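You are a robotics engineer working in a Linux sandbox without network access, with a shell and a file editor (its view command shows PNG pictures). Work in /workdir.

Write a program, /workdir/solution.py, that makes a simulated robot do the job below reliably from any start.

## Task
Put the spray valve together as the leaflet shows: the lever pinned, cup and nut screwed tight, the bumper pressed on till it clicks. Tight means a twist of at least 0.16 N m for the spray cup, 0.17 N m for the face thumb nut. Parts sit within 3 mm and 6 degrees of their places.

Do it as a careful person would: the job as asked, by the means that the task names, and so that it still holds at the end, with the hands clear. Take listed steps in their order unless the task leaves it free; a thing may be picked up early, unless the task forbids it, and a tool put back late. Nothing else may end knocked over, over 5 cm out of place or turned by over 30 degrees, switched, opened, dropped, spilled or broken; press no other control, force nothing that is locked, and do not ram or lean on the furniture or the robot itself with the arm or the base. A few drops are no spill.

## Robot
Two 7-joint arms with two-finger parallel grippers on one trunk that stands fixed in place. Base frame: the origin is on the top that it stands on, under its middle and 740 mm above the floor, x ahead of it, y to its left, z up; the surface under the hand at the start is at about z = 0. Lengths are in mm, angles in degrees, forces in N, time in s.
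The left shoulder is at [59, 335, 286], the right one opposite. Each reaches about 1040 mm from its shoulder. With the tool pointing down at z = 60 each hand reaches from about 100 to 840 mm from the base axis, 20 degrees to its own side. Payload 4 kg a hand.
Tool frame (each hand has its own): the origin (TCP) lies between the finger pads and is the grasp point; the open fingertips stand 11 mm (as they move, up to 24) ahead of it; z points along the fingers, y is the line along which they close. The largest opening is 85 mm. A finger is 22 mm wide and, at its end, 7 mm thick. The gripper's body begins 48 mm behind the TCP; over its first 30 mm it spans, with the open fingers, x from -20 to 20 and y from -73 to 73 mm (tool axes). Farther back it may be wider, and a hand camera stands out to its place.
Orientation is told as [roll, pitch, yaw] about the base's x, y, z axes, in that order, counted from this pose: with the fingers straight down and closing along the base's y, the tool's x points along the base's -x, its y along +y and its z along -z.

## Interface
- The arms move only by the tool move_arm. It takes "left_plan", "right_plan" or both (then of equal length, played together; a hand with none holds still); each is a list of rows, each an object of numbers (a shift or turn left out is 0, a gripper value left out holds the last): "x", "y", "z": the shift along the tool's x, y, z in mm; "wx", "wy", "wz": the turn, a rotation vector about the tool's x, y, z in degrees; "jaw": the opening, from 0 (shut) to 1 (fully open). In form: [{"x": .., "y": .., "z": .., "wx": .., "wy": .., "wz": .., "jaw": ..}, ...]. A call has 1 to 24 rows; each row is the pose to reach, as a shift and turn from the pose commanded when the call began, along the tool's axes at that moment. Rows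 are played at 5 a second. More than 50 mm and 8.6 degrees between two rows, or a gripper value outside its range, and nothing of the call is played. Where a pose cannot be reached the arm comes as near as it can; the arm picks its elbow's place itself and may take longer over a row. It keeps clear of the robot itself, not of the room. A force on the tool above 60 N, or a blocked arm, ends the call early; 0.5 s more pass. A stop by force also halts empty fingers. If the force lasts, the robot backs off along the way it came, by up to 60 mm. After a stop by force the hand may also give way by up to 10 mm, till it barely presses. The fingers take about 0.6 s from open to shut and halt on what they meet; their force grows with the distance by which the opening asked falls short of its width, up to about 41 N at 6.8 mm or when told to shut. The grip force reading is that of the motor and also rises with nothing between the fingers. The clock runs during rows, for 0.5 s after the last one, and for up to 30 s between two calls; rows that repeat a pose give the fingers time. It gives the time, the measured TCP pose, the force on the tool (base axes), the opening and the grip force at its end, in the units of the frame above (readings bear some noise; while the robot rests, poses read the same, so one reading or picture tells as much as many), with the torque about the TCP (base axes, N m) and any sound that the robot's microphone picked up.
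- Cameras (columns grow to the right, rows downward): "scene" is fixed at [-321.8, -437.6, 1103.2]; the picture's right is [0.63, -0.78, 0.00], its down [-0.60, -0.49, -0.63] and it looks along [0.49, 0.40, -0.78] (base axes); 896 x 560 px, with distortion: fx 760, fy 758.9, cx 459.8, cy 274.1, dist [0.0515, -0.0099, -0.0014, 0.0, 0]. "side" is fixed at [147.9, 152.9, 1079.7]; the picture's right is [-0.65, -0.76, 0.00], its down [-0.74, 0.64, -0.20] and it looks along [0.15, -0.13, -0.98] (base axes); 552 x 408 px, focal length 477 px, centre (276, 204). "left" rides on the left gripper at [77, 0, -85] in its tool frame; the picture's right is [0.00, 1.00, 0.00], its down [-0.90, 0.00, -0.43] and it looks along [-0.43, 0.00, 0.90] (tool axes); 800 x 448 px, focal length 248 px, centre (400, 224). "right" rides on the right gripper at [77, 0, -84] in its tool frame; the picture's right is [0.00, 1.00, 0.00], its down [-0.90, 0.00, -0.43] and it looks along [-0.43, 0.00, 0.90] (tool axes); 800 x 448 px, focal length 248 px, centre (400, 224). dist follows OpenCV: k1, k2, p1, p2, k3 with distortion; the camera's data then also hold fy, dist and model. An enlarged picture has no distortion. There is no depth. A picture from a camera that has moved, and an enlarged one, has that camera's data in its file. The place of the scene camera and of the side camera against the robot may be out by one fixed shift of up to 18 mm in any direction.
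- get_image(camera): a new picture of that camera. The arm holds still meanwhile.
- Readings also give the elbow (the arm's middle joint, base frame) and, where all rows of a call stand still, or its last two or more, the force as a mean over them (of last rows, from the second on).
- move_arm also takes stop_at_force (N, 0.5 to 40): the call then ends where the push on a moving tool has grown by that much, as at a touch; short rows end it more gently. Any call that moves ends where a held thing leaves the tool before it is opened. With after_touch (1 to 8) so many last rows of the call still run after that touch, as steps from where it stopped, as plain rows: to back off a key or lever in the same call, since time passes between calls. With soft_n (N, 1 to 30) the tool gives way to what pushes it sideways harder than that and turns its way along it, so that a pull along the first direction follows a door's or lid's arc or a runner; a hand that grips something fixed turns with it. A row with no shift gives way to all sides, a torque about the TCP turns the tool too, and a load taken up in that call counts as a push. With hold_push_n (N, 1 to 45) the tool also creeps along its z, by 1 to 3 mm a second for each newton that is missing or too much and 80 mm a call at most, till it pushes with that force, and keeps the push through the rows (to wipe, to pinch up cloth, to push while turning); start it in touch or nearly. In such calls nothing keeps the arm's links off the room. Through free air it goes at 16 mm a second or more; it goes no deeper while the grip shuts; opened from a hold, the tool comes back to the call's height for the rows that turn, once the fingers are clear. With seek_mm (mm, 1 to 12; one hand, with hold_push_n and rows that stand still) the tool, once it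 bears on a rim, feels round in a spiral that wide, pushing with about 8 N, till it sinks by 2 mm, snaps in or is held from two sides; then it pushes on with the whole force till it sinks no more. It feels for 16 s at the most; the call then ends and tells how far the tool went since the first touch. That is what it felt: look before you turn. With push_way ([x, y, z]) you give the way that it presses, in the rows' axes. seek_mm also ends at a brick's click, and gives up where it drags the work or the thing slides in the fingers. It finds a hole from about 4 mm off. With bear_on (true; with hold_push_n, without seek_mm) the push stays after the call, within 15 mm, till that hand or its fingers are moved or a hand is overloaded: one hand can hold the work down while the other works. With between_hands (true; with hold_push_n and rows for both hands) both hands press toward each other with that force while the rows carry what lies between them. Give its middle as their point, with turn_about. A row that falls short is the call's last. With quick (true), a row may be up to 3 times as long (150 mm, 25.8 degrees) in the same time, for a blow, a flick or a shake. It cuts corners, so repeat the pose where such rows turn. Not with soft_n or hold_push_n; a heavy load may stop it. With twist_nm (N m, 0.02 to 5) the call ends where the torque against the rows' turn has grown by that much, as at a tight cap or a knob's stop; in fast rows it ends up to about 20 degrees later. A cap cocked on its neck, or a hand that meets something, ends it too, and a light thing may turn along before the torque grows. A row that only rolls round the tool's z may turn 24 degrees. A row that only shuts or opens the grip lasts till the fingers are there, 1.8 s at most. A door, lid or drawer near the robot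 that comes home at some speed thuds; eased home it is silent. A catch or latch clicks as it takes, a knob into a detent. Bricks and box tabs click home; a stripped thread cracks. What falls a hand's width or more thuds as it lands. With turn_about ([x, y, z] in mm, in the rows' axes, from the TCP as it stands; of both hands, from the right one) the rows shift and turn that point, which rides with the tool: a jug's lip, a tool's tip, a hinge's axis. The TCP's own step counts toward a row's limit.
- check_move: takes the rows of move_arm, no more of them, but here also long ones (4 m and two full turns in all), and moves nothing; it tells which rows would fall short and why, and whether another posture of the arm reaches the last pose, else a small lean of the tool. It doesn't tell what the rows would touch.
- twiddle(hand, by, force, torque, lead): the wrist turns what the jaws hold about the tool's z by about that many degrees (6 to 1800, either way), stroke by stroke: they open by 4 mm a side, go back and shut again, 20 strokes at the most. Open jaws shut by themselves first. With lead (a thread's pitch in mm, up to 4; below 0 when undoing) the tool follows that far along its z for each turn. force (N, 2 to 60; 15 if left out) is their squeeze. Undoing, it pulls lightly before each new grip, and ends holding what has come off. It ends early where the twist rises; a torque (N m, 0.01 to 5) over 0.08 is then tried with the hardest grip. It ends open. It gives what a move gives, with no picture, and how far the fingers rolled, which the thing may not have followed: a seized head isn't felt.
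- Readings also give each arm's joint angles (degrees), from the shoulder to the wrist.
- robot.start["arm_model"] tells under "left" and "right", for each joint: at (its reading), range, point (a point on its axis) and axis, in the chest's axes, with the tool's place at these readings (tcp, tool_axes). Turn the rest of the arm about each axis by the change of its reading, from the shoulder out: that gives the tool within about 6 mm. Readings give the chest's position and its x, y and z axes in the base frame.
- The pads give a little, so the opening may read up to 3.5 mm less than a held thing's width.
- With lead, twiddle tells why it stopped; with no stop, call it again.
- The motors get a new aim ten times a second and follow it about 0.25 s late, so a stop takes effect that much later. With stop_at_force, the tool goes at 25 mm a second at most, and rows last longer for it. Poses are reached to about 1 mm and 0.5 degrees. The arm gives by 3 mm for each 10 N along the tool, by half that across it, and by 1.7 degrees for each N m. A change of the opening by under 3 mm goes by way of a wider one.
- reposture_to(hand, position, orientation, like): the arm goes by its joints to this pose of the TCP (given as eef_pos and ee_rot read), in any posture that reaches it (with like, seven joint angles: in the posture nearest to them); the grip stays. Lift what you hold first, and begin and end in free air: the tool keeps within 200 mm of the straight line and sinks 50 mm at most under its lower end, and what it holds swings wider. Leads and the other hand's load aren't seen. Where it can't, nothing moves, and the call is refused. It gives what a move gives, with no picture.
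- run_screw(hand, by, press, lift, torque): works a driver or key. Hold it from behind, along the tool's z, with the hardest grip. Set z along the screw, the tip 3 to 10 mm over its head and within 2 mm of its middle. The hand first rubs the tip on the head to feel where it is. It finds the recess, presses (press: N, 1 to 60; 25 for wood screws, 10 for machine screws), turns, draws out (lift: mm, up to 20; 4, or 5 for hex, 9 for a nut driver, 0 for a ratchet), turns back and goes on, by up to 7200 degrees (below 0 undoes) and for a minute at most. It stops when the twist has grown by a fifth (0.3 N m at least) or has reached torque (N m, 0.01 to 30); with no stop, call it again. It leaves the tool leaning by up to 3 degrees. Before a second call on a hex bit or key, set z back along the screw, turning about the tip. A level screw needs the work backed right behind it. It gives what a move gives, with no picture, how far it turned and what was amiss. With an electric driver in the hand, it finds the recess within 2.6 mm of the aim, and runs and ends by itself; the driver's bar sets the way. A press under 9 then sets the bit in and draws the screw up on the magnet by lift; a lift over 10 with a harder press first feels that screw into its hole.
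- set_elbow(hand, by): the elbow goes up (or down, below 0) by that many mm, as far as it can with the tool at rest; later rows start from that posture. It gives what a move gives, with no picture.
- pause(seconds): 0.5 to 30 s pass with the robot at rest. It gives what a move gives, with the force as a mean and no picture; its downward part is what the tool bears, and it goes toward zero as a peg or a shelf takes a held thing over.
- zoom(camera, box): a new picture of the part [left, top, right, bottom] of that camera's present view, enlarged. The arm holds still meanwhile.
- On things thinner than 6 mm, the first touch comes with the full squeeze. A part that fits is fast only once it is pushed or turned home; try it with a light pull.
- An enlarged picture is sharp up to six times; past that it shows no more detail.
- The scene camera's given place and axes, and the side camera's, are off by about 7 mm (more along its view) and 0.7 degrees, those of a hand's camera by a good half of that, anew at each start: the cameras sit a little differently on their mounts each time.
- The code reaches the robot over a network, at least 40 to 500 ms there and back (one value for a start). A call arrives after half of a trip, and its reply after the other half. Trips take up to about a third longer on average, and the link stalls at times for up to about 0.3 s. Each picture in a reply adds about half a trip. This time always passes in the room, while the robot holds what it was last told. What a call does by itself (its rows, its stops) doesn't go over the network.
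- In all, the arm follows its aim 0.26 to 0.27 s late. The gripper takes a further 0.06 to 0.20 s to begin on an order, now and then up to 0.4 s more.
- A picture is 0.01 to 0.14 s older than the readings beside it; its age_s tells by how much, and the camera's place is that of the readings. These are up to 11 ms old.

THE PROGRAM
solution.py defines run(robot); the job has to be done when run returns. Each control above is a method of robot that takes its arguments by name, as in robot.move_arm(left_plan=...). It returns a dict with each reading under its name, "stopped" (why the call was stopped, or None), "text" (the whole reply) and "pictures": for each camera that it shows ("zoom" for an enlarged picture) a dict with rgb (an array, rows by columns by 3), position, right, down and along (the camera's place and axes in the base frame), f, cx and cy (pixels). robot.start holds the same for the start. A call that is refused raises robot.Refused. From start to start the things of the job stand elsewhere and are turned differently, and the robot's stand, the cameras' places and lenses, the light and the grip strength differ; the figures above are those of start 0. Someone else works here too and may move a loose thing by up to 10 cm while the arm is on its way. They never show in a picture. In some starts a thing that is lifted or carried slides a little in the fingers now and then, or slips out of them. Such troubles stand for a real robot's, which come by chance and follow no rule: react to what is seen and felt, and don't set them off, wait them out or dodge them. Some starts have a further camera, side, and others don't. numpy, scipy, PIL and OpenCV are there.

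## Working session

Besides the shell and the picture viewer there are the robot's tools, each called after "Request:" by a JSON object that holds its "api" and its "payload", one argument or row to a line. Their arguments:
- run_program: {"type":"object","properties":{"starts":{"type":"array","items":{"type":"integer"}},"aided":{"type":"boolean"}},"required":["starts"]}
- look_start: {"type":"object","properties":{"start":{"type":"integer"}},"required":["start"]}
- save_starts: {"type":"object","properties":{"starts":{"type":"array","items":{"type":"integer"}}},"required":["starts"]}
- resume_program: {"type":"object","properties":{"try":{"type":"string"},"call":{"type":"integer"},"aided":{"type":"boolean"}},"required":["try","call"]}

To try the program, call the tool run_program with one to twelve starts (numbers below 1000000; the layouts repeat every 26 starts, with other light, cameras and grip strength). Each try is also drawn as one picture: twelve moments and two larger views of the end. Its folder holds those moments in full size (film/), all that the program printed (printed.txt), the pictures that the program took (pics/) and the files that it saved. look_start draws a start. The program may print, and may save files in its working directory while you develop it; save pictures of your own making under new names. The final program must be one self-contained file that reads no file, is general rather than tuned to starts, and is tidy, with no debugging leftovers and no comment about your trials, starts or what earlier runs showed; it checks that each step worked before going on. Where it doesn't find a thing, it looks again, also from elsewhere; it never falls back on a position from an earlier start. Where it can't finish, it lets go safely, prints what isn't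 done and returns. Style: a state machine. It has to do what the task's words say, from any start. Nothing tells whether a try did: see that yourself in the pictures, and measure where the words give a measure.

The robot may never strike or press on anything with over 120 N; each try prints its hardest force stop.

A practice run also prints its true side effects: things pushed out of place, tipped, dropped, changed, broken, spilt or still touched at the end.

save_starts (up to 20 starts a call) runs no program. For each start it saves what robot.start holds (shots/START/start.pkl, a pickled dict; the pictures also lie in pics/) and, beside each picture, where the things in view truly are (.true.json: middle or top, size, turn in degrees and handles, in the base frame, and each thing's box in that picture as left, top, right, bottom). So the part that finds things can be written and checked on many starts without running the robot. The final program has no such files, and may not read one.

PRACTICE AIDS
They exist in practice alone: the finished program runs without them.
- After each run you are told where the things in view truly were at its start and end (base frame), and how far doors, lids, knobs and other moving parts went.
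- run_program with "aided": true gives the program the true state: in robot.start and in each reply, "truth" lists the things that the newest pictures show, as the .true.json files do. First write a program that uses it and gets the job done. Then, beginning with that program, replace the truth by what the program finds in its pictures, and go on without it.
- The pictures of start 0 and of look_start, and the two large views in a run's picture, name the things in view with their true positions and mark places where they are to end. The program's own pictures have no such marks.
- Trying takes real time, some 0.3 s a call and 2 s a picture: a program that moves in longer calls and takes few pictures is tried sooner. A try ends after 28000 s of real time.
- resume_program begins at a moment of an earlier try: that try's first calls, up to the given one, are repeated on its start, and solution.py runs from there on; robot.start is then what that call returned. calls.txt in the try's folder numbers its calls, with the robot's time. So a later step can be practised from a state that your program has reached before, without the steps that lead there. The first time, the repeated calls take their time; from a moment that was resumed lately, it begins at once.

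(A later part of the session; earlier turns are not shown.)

```bash
cd /workdir; wc -l src/*.py; cat src/n_job.py
```

```text
   126 src/a_geometry.py
    78 src/b_kinematics.py
    92 src/c_camera.py
   102 src/d_room.py
   372 src/e_hand.py
   155 src/f_shapes.py
   183 src/g_fitting.py
   100 src/h_parts.py
   189 src/i_finding.py
   108 src/j_grips.py
   214 src/k_bench.py
   122 src/l_fetching.py
    66 src/m_places.py
   437 src/n_job.py
  2344 total


# ----------------------------------------------------------------- the job

# The parts in the leaflet's order: the state that puts each on, and the one that finishes and checks it.
ORDER = {RING: ("thread_ring", "centre_ring"), CARTRIDGE: ("insert_cartridge", "push_home"), PIN: ("pin_lever", "push_home"),
         LEVER: ("pin_lever", "hang_lever"), STRAINER: ("drop_in", "check_seat"), RESTRICTOR: ("drop_in", "check_seat"),
         CUP: ("start_thread", "tighten"), GASKET: ("drop_in", "check_seat"), FACE: ("drop_in", "check_seat"),
         NUT: ("start_thread", "tighten"), BUMPER: ("press_on", "check_seat")}
TRIES = 7


class Job:
    """A state machine: each state is a method that gives the name of the next."""

    def __init__(self, robot):
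        self.link, self.room = Link(robot), Room()
        self.hands = [Hand(self.link, self.room, side) for side in ("left", "right")]
        self.hands[0].other, self.hands[1].other = self.hands[::-1]
        self.bench = Bench(self.room, self.hands)
        self.fetcher = Fetcher(self.bench)
        self.part, self.done, self.troubles = BODY, set(), collections.Counter()
        self.worker, self.holder = self.hands[0], None

    def run(self, state="calibrate"):
        while state != "end":
            try:
                state = self.enter(state)
            except (Trouble, self.link.robot.Refused) as trouble:
                print("In %s: %s" % (state, trouble))
                self.troubles[self.part] += 1
                state = "end" if state == "give_up" else "recover" if self.troubles[self.part] < TRIES else "give_up"

    def enter(self, state):
        return getattr(self, state)()

    # -- getting ready

    def calibrate(self):
        """Find how the hands' cameras sit, by the look of their own fingers."""
        self.room.things["unknown"] = [block(np.eye(4), [200, -900, 0], [900, 900, 270])]
        for hand in self.hands:
            best = 0.0
            for rise in (60.0, 60.0, 0.0):
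                correction, support = mount_error(hand.zoom([215, 240, 585, 447]))
                if support > best:
                    best, hand.correction = support, correction
                if best > 0.8:
                    break
                hand.line(raised(hand.goal, rise) @ turn(Z, 20.0))
        return "survey"

    def survey(self):
        self.bench.survey((BODY, *LOOSE) if self.part is BODY else (BODY, self.part, LEVER if self.part is PIN else BODY))
        if BODY not in self.bench.places:
            raise Trouble("the valve body has not been found")
        if self.room.things.pop("unknown", None):
            for part, T in self.bench.places.items():
                self.bench.note_cradle(part, T)
        return "choose"

    def choose(self):
        self.part = next((part for part in (BODY, *ORDER) if part not in self.done), None)
        if self.part is None:
            return "finish"
        return "stand_body" if self.part is BODY else ORDER[self.part][self.part in self.bench.fitted]

    def way_to_stand(self):
        """The body's way to a pose on the bare table at which the hands can do all their work."""
        body, loose = self.bench.body, [part.name for part in LOOSE]
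        fixed = self.room.solids(("table", BODY.name, *loose))
        spots = [body[:2, 3], *itertools.product(range(220, 441, 20), range(-200, 261, 20))]
        stands = [body] + [shift(*spot) @ turn(Z, yaw) for spot in spots for yaw in (0, -20, 20)]

        def rooms(poses):
            plates = np.array([carry(T, PLATE) for T in poses])
            return clearance(plates, fixed), np.array([clearance(plates, self.room.things.get(name, []), 45.0) for name in loose])

        room, gaps = rooms(stands)
        penalties = np.array([0.2 * norm(T[:2, 3] - [330.0, 60.0]) + abs(bearing(T[:3, 0])) for T in stands])
        penalties += 2.0 * (45.0 - np.maximum(gaps, 8.0)).sum(0)
        order = np.argsort(penalties + 200.0 * (gaps < 8.0).sum(0) + [0.15 * apart(T, body)[0] for T in stands])
        left, right = self.hands
        needs = ((LEVER, LEVER_GRIPS[0], right), (PIN, PIN_GRIPS[0][1], left), (CARTRIDGE, CARTRIDGE_GRIPS[0][1], left), (RING, RING_GRIP, left))
        choices = []
        for k in [k for k in (0, 1, 2, 3, *order) if room[k] >= 8.0]:
            cost = penalties[k]
            for part, grip, hand in needs:
                if cost < np.inf:
                    cost += self.fetcher.best_way(hand, part, fitting_ways(part, stands[k], grip))[0]
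            for penalty, way in dragging_ways(body, stands[k]) if cost < np.inf else ():
                room_along, gaps_along = rooms([body, *way])
                if room_along.min() >= min(4.0, room[0] - 1.0):
                    choices.append((cost + penalty + 200.0 * np.sum(gaps_along.min(1) < 8.0) * bool(way), way))
            if len(choices) >= 50:
                break
        if not choices:
            raise Trouble("there is no place to work on the valve body")
        return min(choices, key=lambda row: row[0])[1]

    def clear_way(self, way):
        plates = np.array([carry(T, PLATE) for T in way])
        self.room.things["stand"] = [block(T, [-100, -85, 0], [100, 85, 18]) for T in way[::-3]]
        try:
            for part in [part for part in LOOSE if part in self.bench.places]:
                if clearance(plates, self.room.things[part.name]).min() < 8.0:
                    self.fetcher.set_aside(part)
        finally:
            del self.room.things["stand"]

    def drag_body(self, way):
        """The body is too heavy to carry, so the hand bears only most of its weight."""
        hand = self.worker = self.fetcher.take(BODY, lambda grip: [[T @ grip for T in way[::-3][::-1]]], self.hands)
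        pull = dict(hold_push_n=min(20.0, 0.8 * hand.read("grasp_force")), push_way=[0.0, 0.0, -1.0])
        hand.play([hand.goal] * 3 + [placed(T @ inverse(hand.held), [*(T @ inverse(hand.held))[:2, 3], hand.goal[2, 3]]) for T in way], **pull)
        place = hand.pose @ hand.held
        hand.way_out = [placed(hand.goal, [*hand.goal[:2, 3], hand.way_out[0][2, 3]])]
        hand.release(WIDTHS[BODY] + 25.0)
        self.bench.note(BODY, shift(*place[:2, 3]) @ turn(Z, bearing(place[:3, 0])))
        hand.withdraw()
        self.bench.sight_loose(BODY, hand.look_twice(carry(self.bench.body, BODY.skin), hand.goal, hand.aside(hand.goal)))

    def stand_body(self):
        """Stand the body where both hands get at it, its hinge away from the robot."""
        for _ in range(9):
            way = self.way_to_stand()
            if not way:
                self.done.add(BODY)
                return "choose"
            self.clear_way(way)
            self.drag_body(way[:16])
        raise Trouble("the valve body does not come to its stand")

    # -- what the steps share

    def bring(self, part, hands=None):
        """Fetch a part; the hand that holds it, and its way onto the body."""
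        hand = self.worker = self.fetcher.fetch(part, functools.partial(fitting_ways, part, self.bench.body), hands or self.hands)
        return hand, self.way(hand)

    def way(self, hand):
        way = self.fetcher.best_way(hand, hand.part, fitting_ways(hand.part, self.bench.body, inverse(hand.held)))[1]
        if way is None:
            raise Trouble("the %s has come to lie badly in the fingers" % hand.part.name)
        return way

    def valve_top(self):
        if CUP in self.bench.fitted:
            return carry(self.bench.body @ HOMES[CUP], CUP.skin)
        return carry(self.bench.body, HEAD.skin[HEAD.skin[:, 2] > 112.0])

    def measure(self, hand):
        """Look at the valve and at the part in the fingers."""
        self.bench.sight_valve([hand.look(self.valve_top())])
        self.bench.sight_held(hand, [hand.look(carry(hand.pose, hand.load))])

    def offset(self, part, T):
        """Where a part at T is, seen from its home on the body."""
        return (inverse(self.bench.body @ HOMES[part]) @ T)[:3, 3]

    def let_go(self, hand, gap):
        part = hand.part
        hand.release(WIDTHS[part] + gap)
        self.bench.note_fitted(part, HOMES[part])

    def sight_fitted(self, part, views, spans, start=np.eye(4)):
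        """The pose of a part on the body; if it is not seen there, it has to be fetched anew."""
        home = self.bench.body @ HOMES[part]
        try:
            return self.bench.sight(part, home @ start, views, spans, placed(home, part.centre(home)), self.bench.scenery(part))
        except Trouble:
            del self.bench.fitted[part]
            raise

    # -- the ring

    def thread_ring(self):
        hand, way = self.bring(RING)
        hand.other.make_way()
        hand.travel(way[0])
        self.measure(hand)
        way = self.way(hand)
        hand.way_out = way[:1]
        hand.line(way[0], 10.0)
        hand.trim(way[0], Z, 0.6)
        error = shift(*(hand.goal - way[0])[:3, 3] * [1, 1, 0])
        path = [error @ P for A, B in zip(way, way[1:]) for P in blend(A, B, 8.0, 5.0)]
        if hand.play(path, stop_at_force=5.0)["stopped"]:
            hand.way_out = [T for T in way[::-1] if (T @ hand.held)[2, 3] > (hand.pose @ hand.held)[2, 3]]
            raise Trouble("the ring has caught on the body")
        hand.way_out = way[::-1]
        hand.trim(way[-1], Z)
        hand.slide(-14.0 * Z, 2.0, stop_at_force=2.5)
        hand.slide(Z)
        hand.way_out = [hand.goal @ shift(z=-25.0), hand.goal @ shift(y=40.0 * np.sign(inverse(hand.held)[1, 3]), z=-105.0)]
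        self.let_go(hand, 5.5)
        hand.withdraw()
        return "centre_ring"

    def centre_ring(self):
        hand = self.worker
        ring = carry(self.bench.body @ HOMES[RING], RING.skin)
        seen = self.sight_fitted(RING, [hand.look(ring, 15.0)], [8, 8, 0, 0, 0, 0])
        print("RING OFFSET", self.offset(RING, seen))
        self.done.add(RING)
        return "choose"

    # -- the cartridge, the lever and its pin

    def slide_in(self, hand, outside, inside):
        """Put the held part into its hole, from one distance to its home to another."""
        part, home = hand.part, self.bench.body @ HOMES[hand.part]

        def at(gap):
            return home @ shift(x=-gap) @ inverse(hand.held)

        hand.way_out = [at(outside + 4.0), *hand.way_out]
        hand.approach(at(outside), 6.0, 3.0)
        hand.trim(at(outside), home[:3, 0], 0.3)
        hand.slide((outside - inside) * home[:3, 0], 1.5, stop_at_force=3.0)
        for seek in ({}, dict(seek_mm=3.0), dict(seek_mm=4.0), None):
            if self.offset(part, hand.pose @ hand.held)[0] > -inside - 3.5:
                return
            if seek is not None:
                hand.press(home[:3, 0], 5.0, **seek)
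        raise Trouble("the %s does not go into its hole" % part.name)

    def back_off(self, hand):
        """Let go of a part that is in its hole, and go behind it."""
        part = hand.part
        hand.way_out = [pushing(part, self.bench.body, PUSHERS[part][1])]
        self.let_go(hand, 9.0)
        hand.slide(-30.0 * (self.bench.body @ HOMES[part])[:3, 0], 10.0)
        hand.withdraw()

    def insert_cartridge(self):
        hand, way = self.bring(CARTRIDGE)
        hand.other.make_way()
        hand.travel(way[0])
        self.measure(hand)
        hand.way_out = way[:1]
        self.slide_in(hand, 25.0, 3.0)
        self.back_off(hand)
        return "push_home"

    def pin_lever(self):
        bench = self.bench
        if LEVER not in bench.places and not any(hand.part is LEVER for hand in self.hands):
            raise Trouble("the lever has not been found")
        holder = next((hand for hand in self.hands if hand.part is LEVER), None) or self.hands[int(bench.places[LEVER][2, 2] > 0)]
        self.bring(LEVER, [holder])
        setter, _ = self.bring(PIN, [holder.other])
        setter.make_way()
        for hand in (holder, setter):
            hand.travel(self.way(hand)[0])
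        setter.way_out, holder.way_out = [setter.goal, raised(setter.goal, 70.0)], [holder.goal]

        def lever_at(gap):
            return bench.body @ lever_pose(gap, LEVER_SWING) @ inverse(holder.held)

        holder.approach(lever_at(21.0))
        hinge = carry(bench.body, [HINGE, HINGE + 21.0 * X])
        bench.sight_valve([hand.look(self.valve_top()) for hand in self.hands])
        bench.sight_held(holder, [hand.look(hinge, 22.0) for hand in self.hands])
        holder.line(lever_at(19.0), 5.0)
        holder.trim(lever_at(19.0), bench.body[:3, 0])
        holder.approach(shift(*-19.0 * bench.body[:3, 0]) @ holder.goal, 1.5, 3.0)
        holder.trim(lever_at(0.0), within=0.25)
        setter.approach(bench.body @ HOMES[PIN] @ shift(x=-38.0) @ inverse(setter.held), 10.0, 4.0)
        bench.sight_held(setter, [hand.look(carry(setter.pose, setter.load)) for hand in self.hands])
        self.slide_in(setter, 33.0, 10.0)
        holder.part, self.holder = None, holder
        holder.way_out = [holder.goal @ shift(z=-60.0)]
        bench.note_fitted(LEVER, HOMES[LEVER])
        self.back_off(setter)
        return "push_home"

    def push_home(self):
        """Push the cartridge or the pin in with the shut fingers."""
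        hand, part, body = self.worker, self.part, self.bench.body
        home, waiting = body @ HOMES[part], pushing(part, body, PUSHERS[part][1])
        if self.holder is None:
            hand.other.make_way()
        hand.travel(waiting, 0.0)
        for pushes in range(4):
            hand.way_out = [waiting, raised(waiting, 80.0)]
            view = hand.look(carry(home, part.skin), 14.0)
            gap = -self.offset(part, self.sight_fitted(part, [view], [7, 0.7, 0.7, 0, 0, 1], shift(x=-5.0)))[0]
            if pushes and gap < 1.5:
                hand.withdraw()
                self.done.add(part)
                return "choose"
            hand.approach(pushing(part, body, gap + 3.0), 6.0)
            hand.line(pushing(part, body, -3.0), 1.0, stop_at_force=3.0 + pushes)
            hand.press(home[:3, 0], 5.0 + pushes)
            hand.line(waiting, 10.0)
        raise Trouble("the %s does not go home" % part.name)

    def hang_lever(self):
        """Let the pinned lever down gently."""
        hand, body = self.holder or self.worker, self.bench.body
        if self.holder:
            hand.other.make_way()
            hand.set_fingers(WIDTHS[LEVER] + 5.0)
            hand.play(hanging_way(body, hand.goal))
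            hand.way_out, self.holder = [hand.goal @ shift(z=-70.0)], None
            hand.set_fingers(WIDTHS[LEVER] + 14.0)
            hand.withdraw()
            view = hand.look(carry(body @ HOMES[LEVER], LEVER.skin))
            seen = self.sight_fitted(LEVER, [view], [2, 2, 1, 0, 0, 5])
            print("LEVER OFFSET", self.offset(LEVER, seen), turn_vector(inverse(body @ HOMES[LEVER]) @ seen))
        self.done.add(LEVER)
        return "choose"

    # -- the parts that go on from above

    def lower_on(self):
        """Fetch the part and lower it onto the valve as far as it goes by itself."""
        part, (mouth, entered, seat) = self.part, HEIGHTS[self.part]
        hand, way = self.bring(part)
        hand.other.make_way()
        yaw = placed(way[0] @ hand.held, 0.0)
        hand.travel(shift(*-30.0 * heading(bearing(way[0][:3, 0]))) @ way[0])
        self.measure(hand)

        def at(height):
            return placed(yaw, self.bench.body[:3, 3] + height * Z) @ inverse(hand.held)

        hand.way_out = [at(max(mouth, 214.0 * (CUP in self.bench.fitted)) + 45.0)]
        hand.line(at(mouth + 35.0), 15.0)
        hand.approach(at(mouth + 3.5), 6.0, 3.0)
        hand.trim(at(mouth + 3.5), Z, 0.3)
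        hand.slide((seat - mouth - 5.0) * Z, 1.5, stop_at_force=3.0)
        for _ in range(3):
            if (hand.pose @ hand.held)[2, 3] < entered:
                return hand
            hand.press(-Z, 6.0, seek_mm=3.0)
        raise Trouble("the %s does not go into its place" % part.name)

    def drop_in(self):
        hand = self.lower_on()
        self.let_go(hand, 9.0)
        hand.withdraw()
        return "check_seat"

    def press_on(self):
        hand = self.lower_on()
        for force in (26.0, 34.0):
            if "snap" in hand.slide(-14.0 * Z, 1.5, stop_at_force=force)["text"]:
                break
        self.let_go(hand, 14.0)
        hand.withdraw()
        return "check_seat"

    def start_thread(self):
        """Turn the part onto its thread under a light push, without letting go."""
        hand = self.lower_on()
        axis, start = shift(*self.bench.body[:3, 3]), hand.goal
        hand.play([about(axis, turn(Z, -by)) @ start for by in np.linspace(0.0, FIRST_TURN, 25)[1:]], hold_push_n=6.0, twist_nm=0.2)
        self.let_go(hand, 14.0)
        return "tighten"

    def over_valve(self, hand, part, height):
        """The tool upright over the valve, its fingertips at a height, turned as it is now if that will do."""
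        tips = self.bench.body[:3, 3] + height * Z
        tools = [reaching(pointing(bearing(hand.pose[:3, 0]) + by), tip(part), tips) for by in range(0, 360, 30)]
        way = self.fetcher.best_way(hand, part, [[tool] for tool in tools])[1]
        if way is None:
            raise Trouble("the %s hand cannot get over the valve" % hand.side)
        return way[0]

    def tighten(self):
        hand, part = self.worker, self.part
        height = HEIGHTS[part][2] + TIP_HEIGHTS[part][0] + 3.0
        if not hand.way_out:
            hand.other.make_way()
            hand.travel(self.over_valve(hand, part, 245.0), WIDTHS[part] + 14.0)
            self.bench.sight_valve([hand.look(self.valve_top())])
            hand.way_out = [hand.goal]
        for _ in range(6):
            tool = reaching(pointing(bearing(hand.pose[:3, 0])), tip(part), self.bench.body[:3, 3] + height * Z)
            hand.approach(tool, 6.0)
            hand.trim(tool, within=0.4)
            reply = hand.work("twiddle", by=1440, lead=PITCHES[part], torque=TWIST)
            hand.way_out = [raised(hand.goal, 55.0)]
            hand.set_fingers(WIDTHS[part] + 14.0)
            if "torque asked" in (reply["stopped"] or ""):
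                hand.withdraw()
                return "check_seat"
        raise Trouble("the %s does not get tight" % part.name)

    def check_seat(self):
        hand, part = self.worker, self.part
        hand.other.make_way()
        above = self.over_valve(hand, part, max(HEIGHTS[part][2] + part.high[2], HEIGHTS[part][0]) + 40.0)
        points = np.vstack([carry(self.bench.body @ HOMES[part], part.skin), self.valve_top()[self.valve_top()[:, 2] > 160.0]])
        views = hand.look_twice(points, above, hand.aside(above))
        self.bench.sight_valve(views, 2.0)
        seen = self.sight_fitted(part, views, [1, 1, 4, 0, 0, 0], shift(z=1.0))
        print("SEAT OFFSET", self.offset(part, seen))
        self.done.add(part)
        return "choose"

    # -- ending, and starting anew

    def clear_hands(self):
        if self.holder:
            self.holder.release(WIDTHS[LEVER] + 14.0)
            self.holder = None
        for hand in (self.worker, self.worker.other):
            if hand.part in (BODY, None) and hand.read("grasp_force") > 5.0:
                hand.release(hand.opening + 14.0)
            hand.withdraw()
        for hand in (self.worker, self.worker.other):
            hand.make_way()

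    def recover(self):
        self.clear_hands()
        return "survey"

    def finish(self):
        self.clear_hands()
        print("The spray valve is put together.")
        return "end"

    def give_up(self):
        print("Not done: " + ", ".join(part.name for part in ORDER if part not in self.done))
        self.clear_hands()
        for hand in self.hands:
            if hand.part:
                self.fetcher.put_down(hand)
                hand.make_way()
        return "end"


def run(robot):
    Job(robot).run()
```

```bash
cd /workdir; cat src/e_hand.py
```

```text
# ------------------------------------------------------------------- hands

GIVE = 0.3  # mm by which the arm yields for each N


class Trouble(Exception):
    """A step did not go as planned."""


class NoWay(Trouble):
    """A hand cannot get to a pose."""


class Link:
    """The line to the robot; it keeps the newest readings."""

    def __init__(self, robot):
        self.robot = robot
        self.readings, self.sounds = dict(robot.start), []

    def call(self, name, **arguments):
        reply = getattr(self.robot, name)(**arguments)
        self.readings.update(reply)
        self.sounds += [word.strip(",;.") for line in reply["text"].splitlines() if line.startswith("heard") for word in line.split()[1:]]
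        return reply


class Hand:
    def __init__(self, link, room, side):
        self.link, self.room, self.side = link, room, side
        self.other = None
        self.part, self.held, self.width = None, np.eye(4), 0.0
        self.way_out = []
        start = link.robot.start
        self.linkage = Linkage(start["arm_model"][side], np.array(start["chest position"]), side)
        self.correction = np.eye(4)
        self.bias = np.zeros(3)
        self.aim = self.reading
        self.note_bias(View(start["pictures"][side]))
        self.park = placed(pointing(0.0), self.linkage.shoulder + [300.0, 160.0 * self.linkage.out, 90.0])

    def read(self, name):
        return self.link.readings[self.side + "_" + name]

    @property
    def reading(self):
        return from_reading(self.read("eef_pos"), self.read("ee_rot"))

    @property
    def pose(self):
        return shift(*self.bias) @ self.reading

    @property
    def joints(self):
        return np.array(self.read("joint angles"), float)

    @property
    def opening(self):
        return float(self.read("gripper_width"))

    @property
    def load(self):
        """Points on what the hand holds, in the tool frame."""
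        return carry(self.held, self.part.skin[::5]) if self.part else np.zeros((0, 3))

    def grip(self, part, held):
        """Shut the fingers on a part; held: its pose in the tool frame."""
        opening = self.opening
        self.set_fingers(WIDTHS[part] - 10.0)
        if abs(self.opening - WIDTHS[part]) > 3.5:
            self.set_fingers(opening)
            raise Trouble("the fingers did not get hold of the %s" % part.name)
        self.part, self.held, self.width = part, held, self.opening

    def check_hold(self, reply):
        for hand in (self.other, self):
            told = hand is self and "left the tool" in (reply["stopped"] or "")
            if hand.part and (told or hand.opening < hand.width - 4.0):
                name, hand.part = hand.part.name, None
                raise Trouble("the %s has left the fingers" % name)

    def note_bias(self, view):
        """A picture tells the tool's place more exactly than the pose reading does."""
        bias = (view.given @ inverse(MOUNT))[:3, 3] - self.reading[:3, 3]
        if norm(bias) < 2.5:
            self.bias = bias

    # -- moving

    def rows(self, poses, opening=None):
        rows, last = [], np.zeros(3)
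        for T in poses:
            step = inverse(self.aim) @ shift(*-self.bias) @ T
            vector = turn_vector(step)
            last = min((vector + 360.0 * k * unit(vector) for k in (-1, 0, 1)), key=lambda v: norm(v - last))
            row = dict(zip(("x", "y", "z", "wx", "wy", "wz"), map(float, [*step[:3, 3], *last])))
            if opening is not None:
                row["jaw"] = float(np.clip(opening / FULL_OPENING, 0.0, 1.0))
            rows.append(row)
        return rows

    @property
    def goal(self):
        """The pose that the hand was last told to take."""
        return shift(*self.bias) @ self.aim

    def play(self, poses, opening=None, **options):
        """Go through the poses; the reply of the last call, which may have been stopped."""
        for first in range(0, len(poses), 24):
            batch = poses[first:first + 24]
            reply = self.link.call("move_arm", **{self.side + "_plan": self.rows(batch, opening)}, **options)
            self.aim = shift(*-self.bias) @ batch[-1]
            distance, angle = apart(self.aim, self.reading)
            ended = reply["stopped"] or distance > 12.0 or angle > 5.0
            force = np.array(self.read("contact_force"))
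            if ended or distance > 2.5 and norm(force) < 2.5:
                self.aim = self.reading
            elif "hold_push_n" in options:
                way = self.reading[:3, :3] @ options.get("push_way", Z)
                self.aim = shift(*-GIVE * way * (force @ way)) @ self.reading
            self.check_hold(reply)
            if ended:
                break
        return reply

    def line(self, T, step=45.0, opening=None, **options):
        return self.play(blend(self.goal, T, step, min(8.0, step)), opening, **options)

    def slide(self, vector, step=45.0, opening=None, **options):
        return self.line(shift(*vector) @ self.goal, step, opening, **options)

    def set_fingers(self, opening, rows=1):
        return self.play([self.goal] * rows, opening)

    def approach(self, T, step=12.0, force=6.0):
        """Go straight to T, which should be free of all touch."""
        if self.line(T, step, stop_at_force=force)["stopped"] or apart(self.pose, T)[0] > 5.0:
            raise Trouble("the %s hand met something on its way" % self.side)

    def trim(self, T, across=np.zeros(3), within=0.35):
        """Take out what is left of the error at T, all of it or that across a direction."""
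        for _ in range(3):
            error = T[:3, 3] - self.pose[:3, 3]
            error -= across * (error @ across)
            if norm(error) <= within:
                break
            self.slide(0.8 * error)

    def press(self, way, force, **options):
        """Creep along a way (in the base frame) until the tool pushes with that force."""
        return self.play([self.goal] * 5, hold_push_n=force, push_way=[float(v) for v in way @ self.goal[:3, :3]], **options)

    def feed(self, way, length, slack, asides):
        """Slide on, giving way at each touch; where the load sticks, try again a little aside. Whether it got far enough."""
        start, gone, asides = self.goal, 0.0, list(asides)
        origin = self.pose[:3, 3]
        while True:
            self.slide((length - gone) * way, 1.0, stop_at_force=3.0)
            before, gone = gone, (self.pose[:3, 3] - origin) @ way
            if gone > length - slack:
                return True
            if gone < before + 1.0:
                self.slide(-gone * way, 6.0, stop_at_force=6.0)
                if not asides:
                    return False
                self.line(shift(*asides.pop(0)) @ start, 3.0)
                gone = (self.pose[:3, 3] - origin) @ way

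    def release(self, opening):
        self.part = None
        self.set_fingers(opening, 2)

    def withdraw(self):
        """Leave the work by the way that was noted for it."""
        while self.way_out:
            self.line(self.way_out.pop(0), 20.0, stop_at_force=8.0)

    def work(self, name, **arguments):
        """A control that moves the hand by itself."""
        reply = self.link.call(name, hand=self.side, **arguments)
        self.aim = self.reading
        self.check_hold(reply)
        return reply

    def solids(self, parked=False):
        """This arm and hand, as an obstacle to the other."""
        T, joints = (self.park, self.linkage.solve(self.park, [15.0])[0]) if parked else (self.pose, self.joints)
        return [*(ball(centre, 62.0) for centre in self.linkage.balls(joints)), post(T, 55, -350, -165),
                block(T, [-55, -60, -170], [97, 60, -80]), block(T, [-20, -75, -80], [20, 75, -15]),
                block(T, [-11, -self.opening / 2 - 14, -15], [11, self.opening / 2 + 14, 24]),
                *(self.part.solids(T @ self.held) if self.part else ())]

    def room_along(self, poses, joints, skin, solids):
        """How much room the hand and the arm have at each of some poses."""
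        arm = clearance(np.array([self.linkage.balls(q)[3:] for q in joints]), solids, 80.0) - 50.0
        return np.minimum(clearance(np.array([carry(T, skin) for T in poses]), solids), arm)

    def halts(self, T, joints):
        """Places to halt at near a pose: drawn back, raised, or upright high above it."""
        halts = []
        for back, up in ((50, 0), (110, 0), (0, 70), (40, 130), (0, max(300.0 - T[2, 3], 40.0)), (90, 220)):
            P = raised(T @ shift(z=-back), up)
            near = self.linkage.posture(P, joints)
            if near is not None and self.linkage.margin(near) > -5.0:
                halts.append((P, near))
        away = (T[:3, 3] - self.linkage.shoulder) * [1, 1, 0]
        for reach, height in ((np.clip(norm(away), 300.0, 560.0), 320.0), (330.0, 420.0)):
            spot = self.linkage.shoulder * [1, 1, 0] + reach * unit(away) + height * Z
            near = self.linkage.solve(placed(DOWN, spot), [15.0])[0]
            near[6] = np.clip(joints[6], -160.0, 160.0)
            halts.append((placed(self.linkage.forward(near)[0], spot), near))
        return halts

    def route(self, T, barred, least, growth):
        """The quickest way to T as a list of halts (pose and joints), or None; the room asked for grows away from its ends."""
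        goal = self.linkage.posture(T, self.joints)
        if goal is None:
            return None
        skin = np.vstack([hand_skin(self.opening)[::3], self.load])
        solids = self.room.solids() + self.other.solids()
        stops = [(self.pose, self.joints), (T, goal)]
        ends = list(zip([self.pose, T], np.minimum(self.room_along(*zip(*stops), skin, solids), least)))
        stops += self.halts(*stops[0]) + self.halts(*stops[1])
        stops.append((self.linkage.forward(self.linkage.rest)[0], self.linkage.rest))

        def clear(start, end):
            poses, joints = self.linkage.sweep(*start, *end)
            places = np.array([P[:3, 3] for P in poses])
            bulge = np.linalg.norm(places - np.linspace(places[0], places[-1], len(poses)), axis=1).max()
            if bulge > 170.0 or places[:, 2].min() < places[[0, -1], 2].min() - 40.0:
                return False
            wanted = [min(28.0, *(room + growth * np.dot(apart(P, E), [1, 2]) for E, room in ends)) - 2.0 for P in poses]
            return bool(np.all(self.room_along(poses, joints, skin, solids) >= wanted))

        postures = np.array([joints for _, joints in stops])
        lengths = np.abs(postures[:, None] - postures).max(2) + 22.0
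        for start, end in barred:
            lengths[np.ix_(np.abs(postures - start).max(1) < 6.0, np.abs(postures - end).max(1) < 1.0)] = 0.0
        tried = set()
        while True:
            before = csgraph.dijkstra(lengths, indices=0, return_predecessors=True)[1]
            if before[1] < 0:
                return None
            path = [1]
            while path[0] != 0:
                path.insert(0, before[path[0]])
            for leg in zip(path, path[1:]):
                if leg not in tried and not clear(stops[leg[0]], stops[leg[1]]):
                    lengths[leg] = lengths[leg[::-1]] = 0.0
                    break
                tried.add(leg)
            else:
                return [stops[i] for i in path[1:]]

    def drive(self, T, joints, halvings=2):
        """Go to T by the joints, in halves if the robot finds the move too wide; False if it will not."""
        position, orientation = to_reading(shift(*-self.bias) @ T)
        try:
            self.work("reposture_to", position=position, orientation=orientation, like=[float(q) for q in joints])
        except self.link.robot.Refused:
            halts = list(zip(*self.linkage.sweep(self.pose, self.joints, T, joints)))
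            return halvings > 0 and all(self.drive(*halt, halvings - 1) for halt in (halts[len(halts) // 2], (T, joints)))
        distance, angle = apart(self.pose, T)
        if distance > 8.0 or angle > 4.0:
            raise Trouble("the %s arm was stopped on its way" % self.side)
        self.aim = shift(*-self.bias) @ T
        return True

    def travel(self, T, opening=None):
        """Go to T by a way that keeps clear of the room and of the other arm."""
        barred = []
        while len(barred) < 5:
            halts = [] if max(apart(self.pose, T)) < 2.0 else self.route(T, barred, 28.0, 0.15) or self.route(T, barred, 7.0, 0.05)
            if halts is None:
                break
            for halt in halts:
                if not self.drive(*halt):
                    barred.append((self.joints, halt[1]))
                    break
            else:
                if opening is not None and abs(opening - self.opening) > 1.5:
                    self.set_fingers(opening)
                return
        raise NoWay("the %s hand finds no way to its goal" % self.side)

    def make_way(self):
        if apart(self.pose, self.park)[0] > 20.0:
            self.travel(self.park)

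    def cost(self, poses, opening, solids, room=8.0, fingers=False):
        """The effort of going through some poses; infinite if the arm cannot, or if it or the hand has too little room."""
        postures = [self.linkage.posture(poses[0], self.joints)]
        for T in poses[1:]:
            if postures[-1] is not None:
                postures.append(self.linkage.posture(T, postures[-1]))
        if postures[-1] is None or np.abs(np.diff(postures, axis=0)).max(initial=0.0) > 100.0:
            return np.inf
        margin = self.linkage.margin(np.array(postures)).min()
        skin = hand_skin(opening)
        if margin < 2.0 or self.room_along(poses, postures, skin[fingers | (skin[:, 2] < -30.0)], solids).min() < room:
            return np.inf
        return 0.15 * np.abs(postures[0] - self.joints).max() + 0.15 * max(0.0, 22.0 - margin) ** 2

    # -- looking

    def aside(self, T):
        """A pose near T from which the camera sees the same things at another angle."""
        solids = self.room.solids() + self.other.solids()
        for rise, way in itertools.product((35.0, 90.0), (180.0, 120.0, -120.0, 70.0, -70.0)):
            P = shift(*65.0 * heading(bearing(T[:3, 0]) + way) + rise * Z) @ T
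            if self.cost([P], FULL_OPENING, solids, 15.0, fingers=True) < np.inf:
                return P
        return raised(T, 70.0)

    def watch(self, points, scenery):
        """Go to where the camera sees some points from the side, at a wide angle to the other hand's; whether it got there."""
        target, solids = points.mean(0), self.room.solids() + self.other.solids()
        other_sight = unit((self.other.pose @ MOUNT)[:3, 3] - target)

        def cost(T):
            eye = (T @ MOUNT)[:3, 3]
            effort = self.cost([T], self.opening, solids, 28.0, fingers=True)
            return effort + 150.0 * hidden(points, eye, scenery).mean() + 120.0 * max(unit(eye - target) @ other_sight, 0.0) ** 2

        poses = [shift(*target) @ pointing(camera) @ turn(X, -22.0 * side) @ shift(-10.0, -140.0 * side, -105.0)
                 for camera in range(0, 360, 20) for side in (1, -1)]
        for effort, k in sorted((cost(T), k) for k, T in enumerate(poses))[:3]:
            try:
                if effort < np.inf:
                    self.travel(poses[k])
                    return True
            except NoWay:
                continue
        return False

    def zoom(self, box):
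        """An enlarged picture of this hand's camera, taken at rest; a whole one without a box."""
        for _ in range(4):
            before = self.reading
            if box is None:
                picture = self.link.call("get_image", camera=self.side)["pictures"][self.side]
            else:
                picture = self.link.call("zoom", camera=self.side, box=[int(round(v)) for v in box])["pictures"]["zoom"]
            if np.dot(apart(before, self.reading), [1.0, 2.0]) < 0.6:
                break
        view = View(picture, self.correction)
        self.note_bias(view)
        view.tool, view.opening = view.given @ inverse(MOUNT), self.opening
        return view

    def look(self, points, margin=6.0):
        """A picture enlarged to hold some points and a margin round them."""
        c = carry(inverse(self.pose @ MOUNT @ self.correction), points)
        depths, middle = np.maximum(c[:, 2:], 20.0), np.array([WIDTH, HEIGHT]) / 2
        low, high = (FOCAL * (c[:, :2] - margin) / depths).min(0), (FOCAL * (c[:, :2] + margin) / depths).max(0)
        half = middle * np.clip(((high - low) / 2 / middle).max(), 1 / 6, 1.0)
        centre = np.clip(middle + (low + high) / 2, half, 2 * middle - half)
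        return self.zoom([*(centre - half), *(centre + half)])

    def look_twice(self, points, first, second, opening=None):
        """Pictures of some points from two poses."""
        views = []
        for T in (first, second):
            self.travel(T, opening)
            views.append(self.look(points, 10.0))
        return views

    def overlook(self):
        """A fine view of all that lies under the hand."""
        return mosaic(self.zoom(None), [self.zoom([u, v, u + 240, v + 135]) for u in (160, 400) for v in (0, 130)])
```

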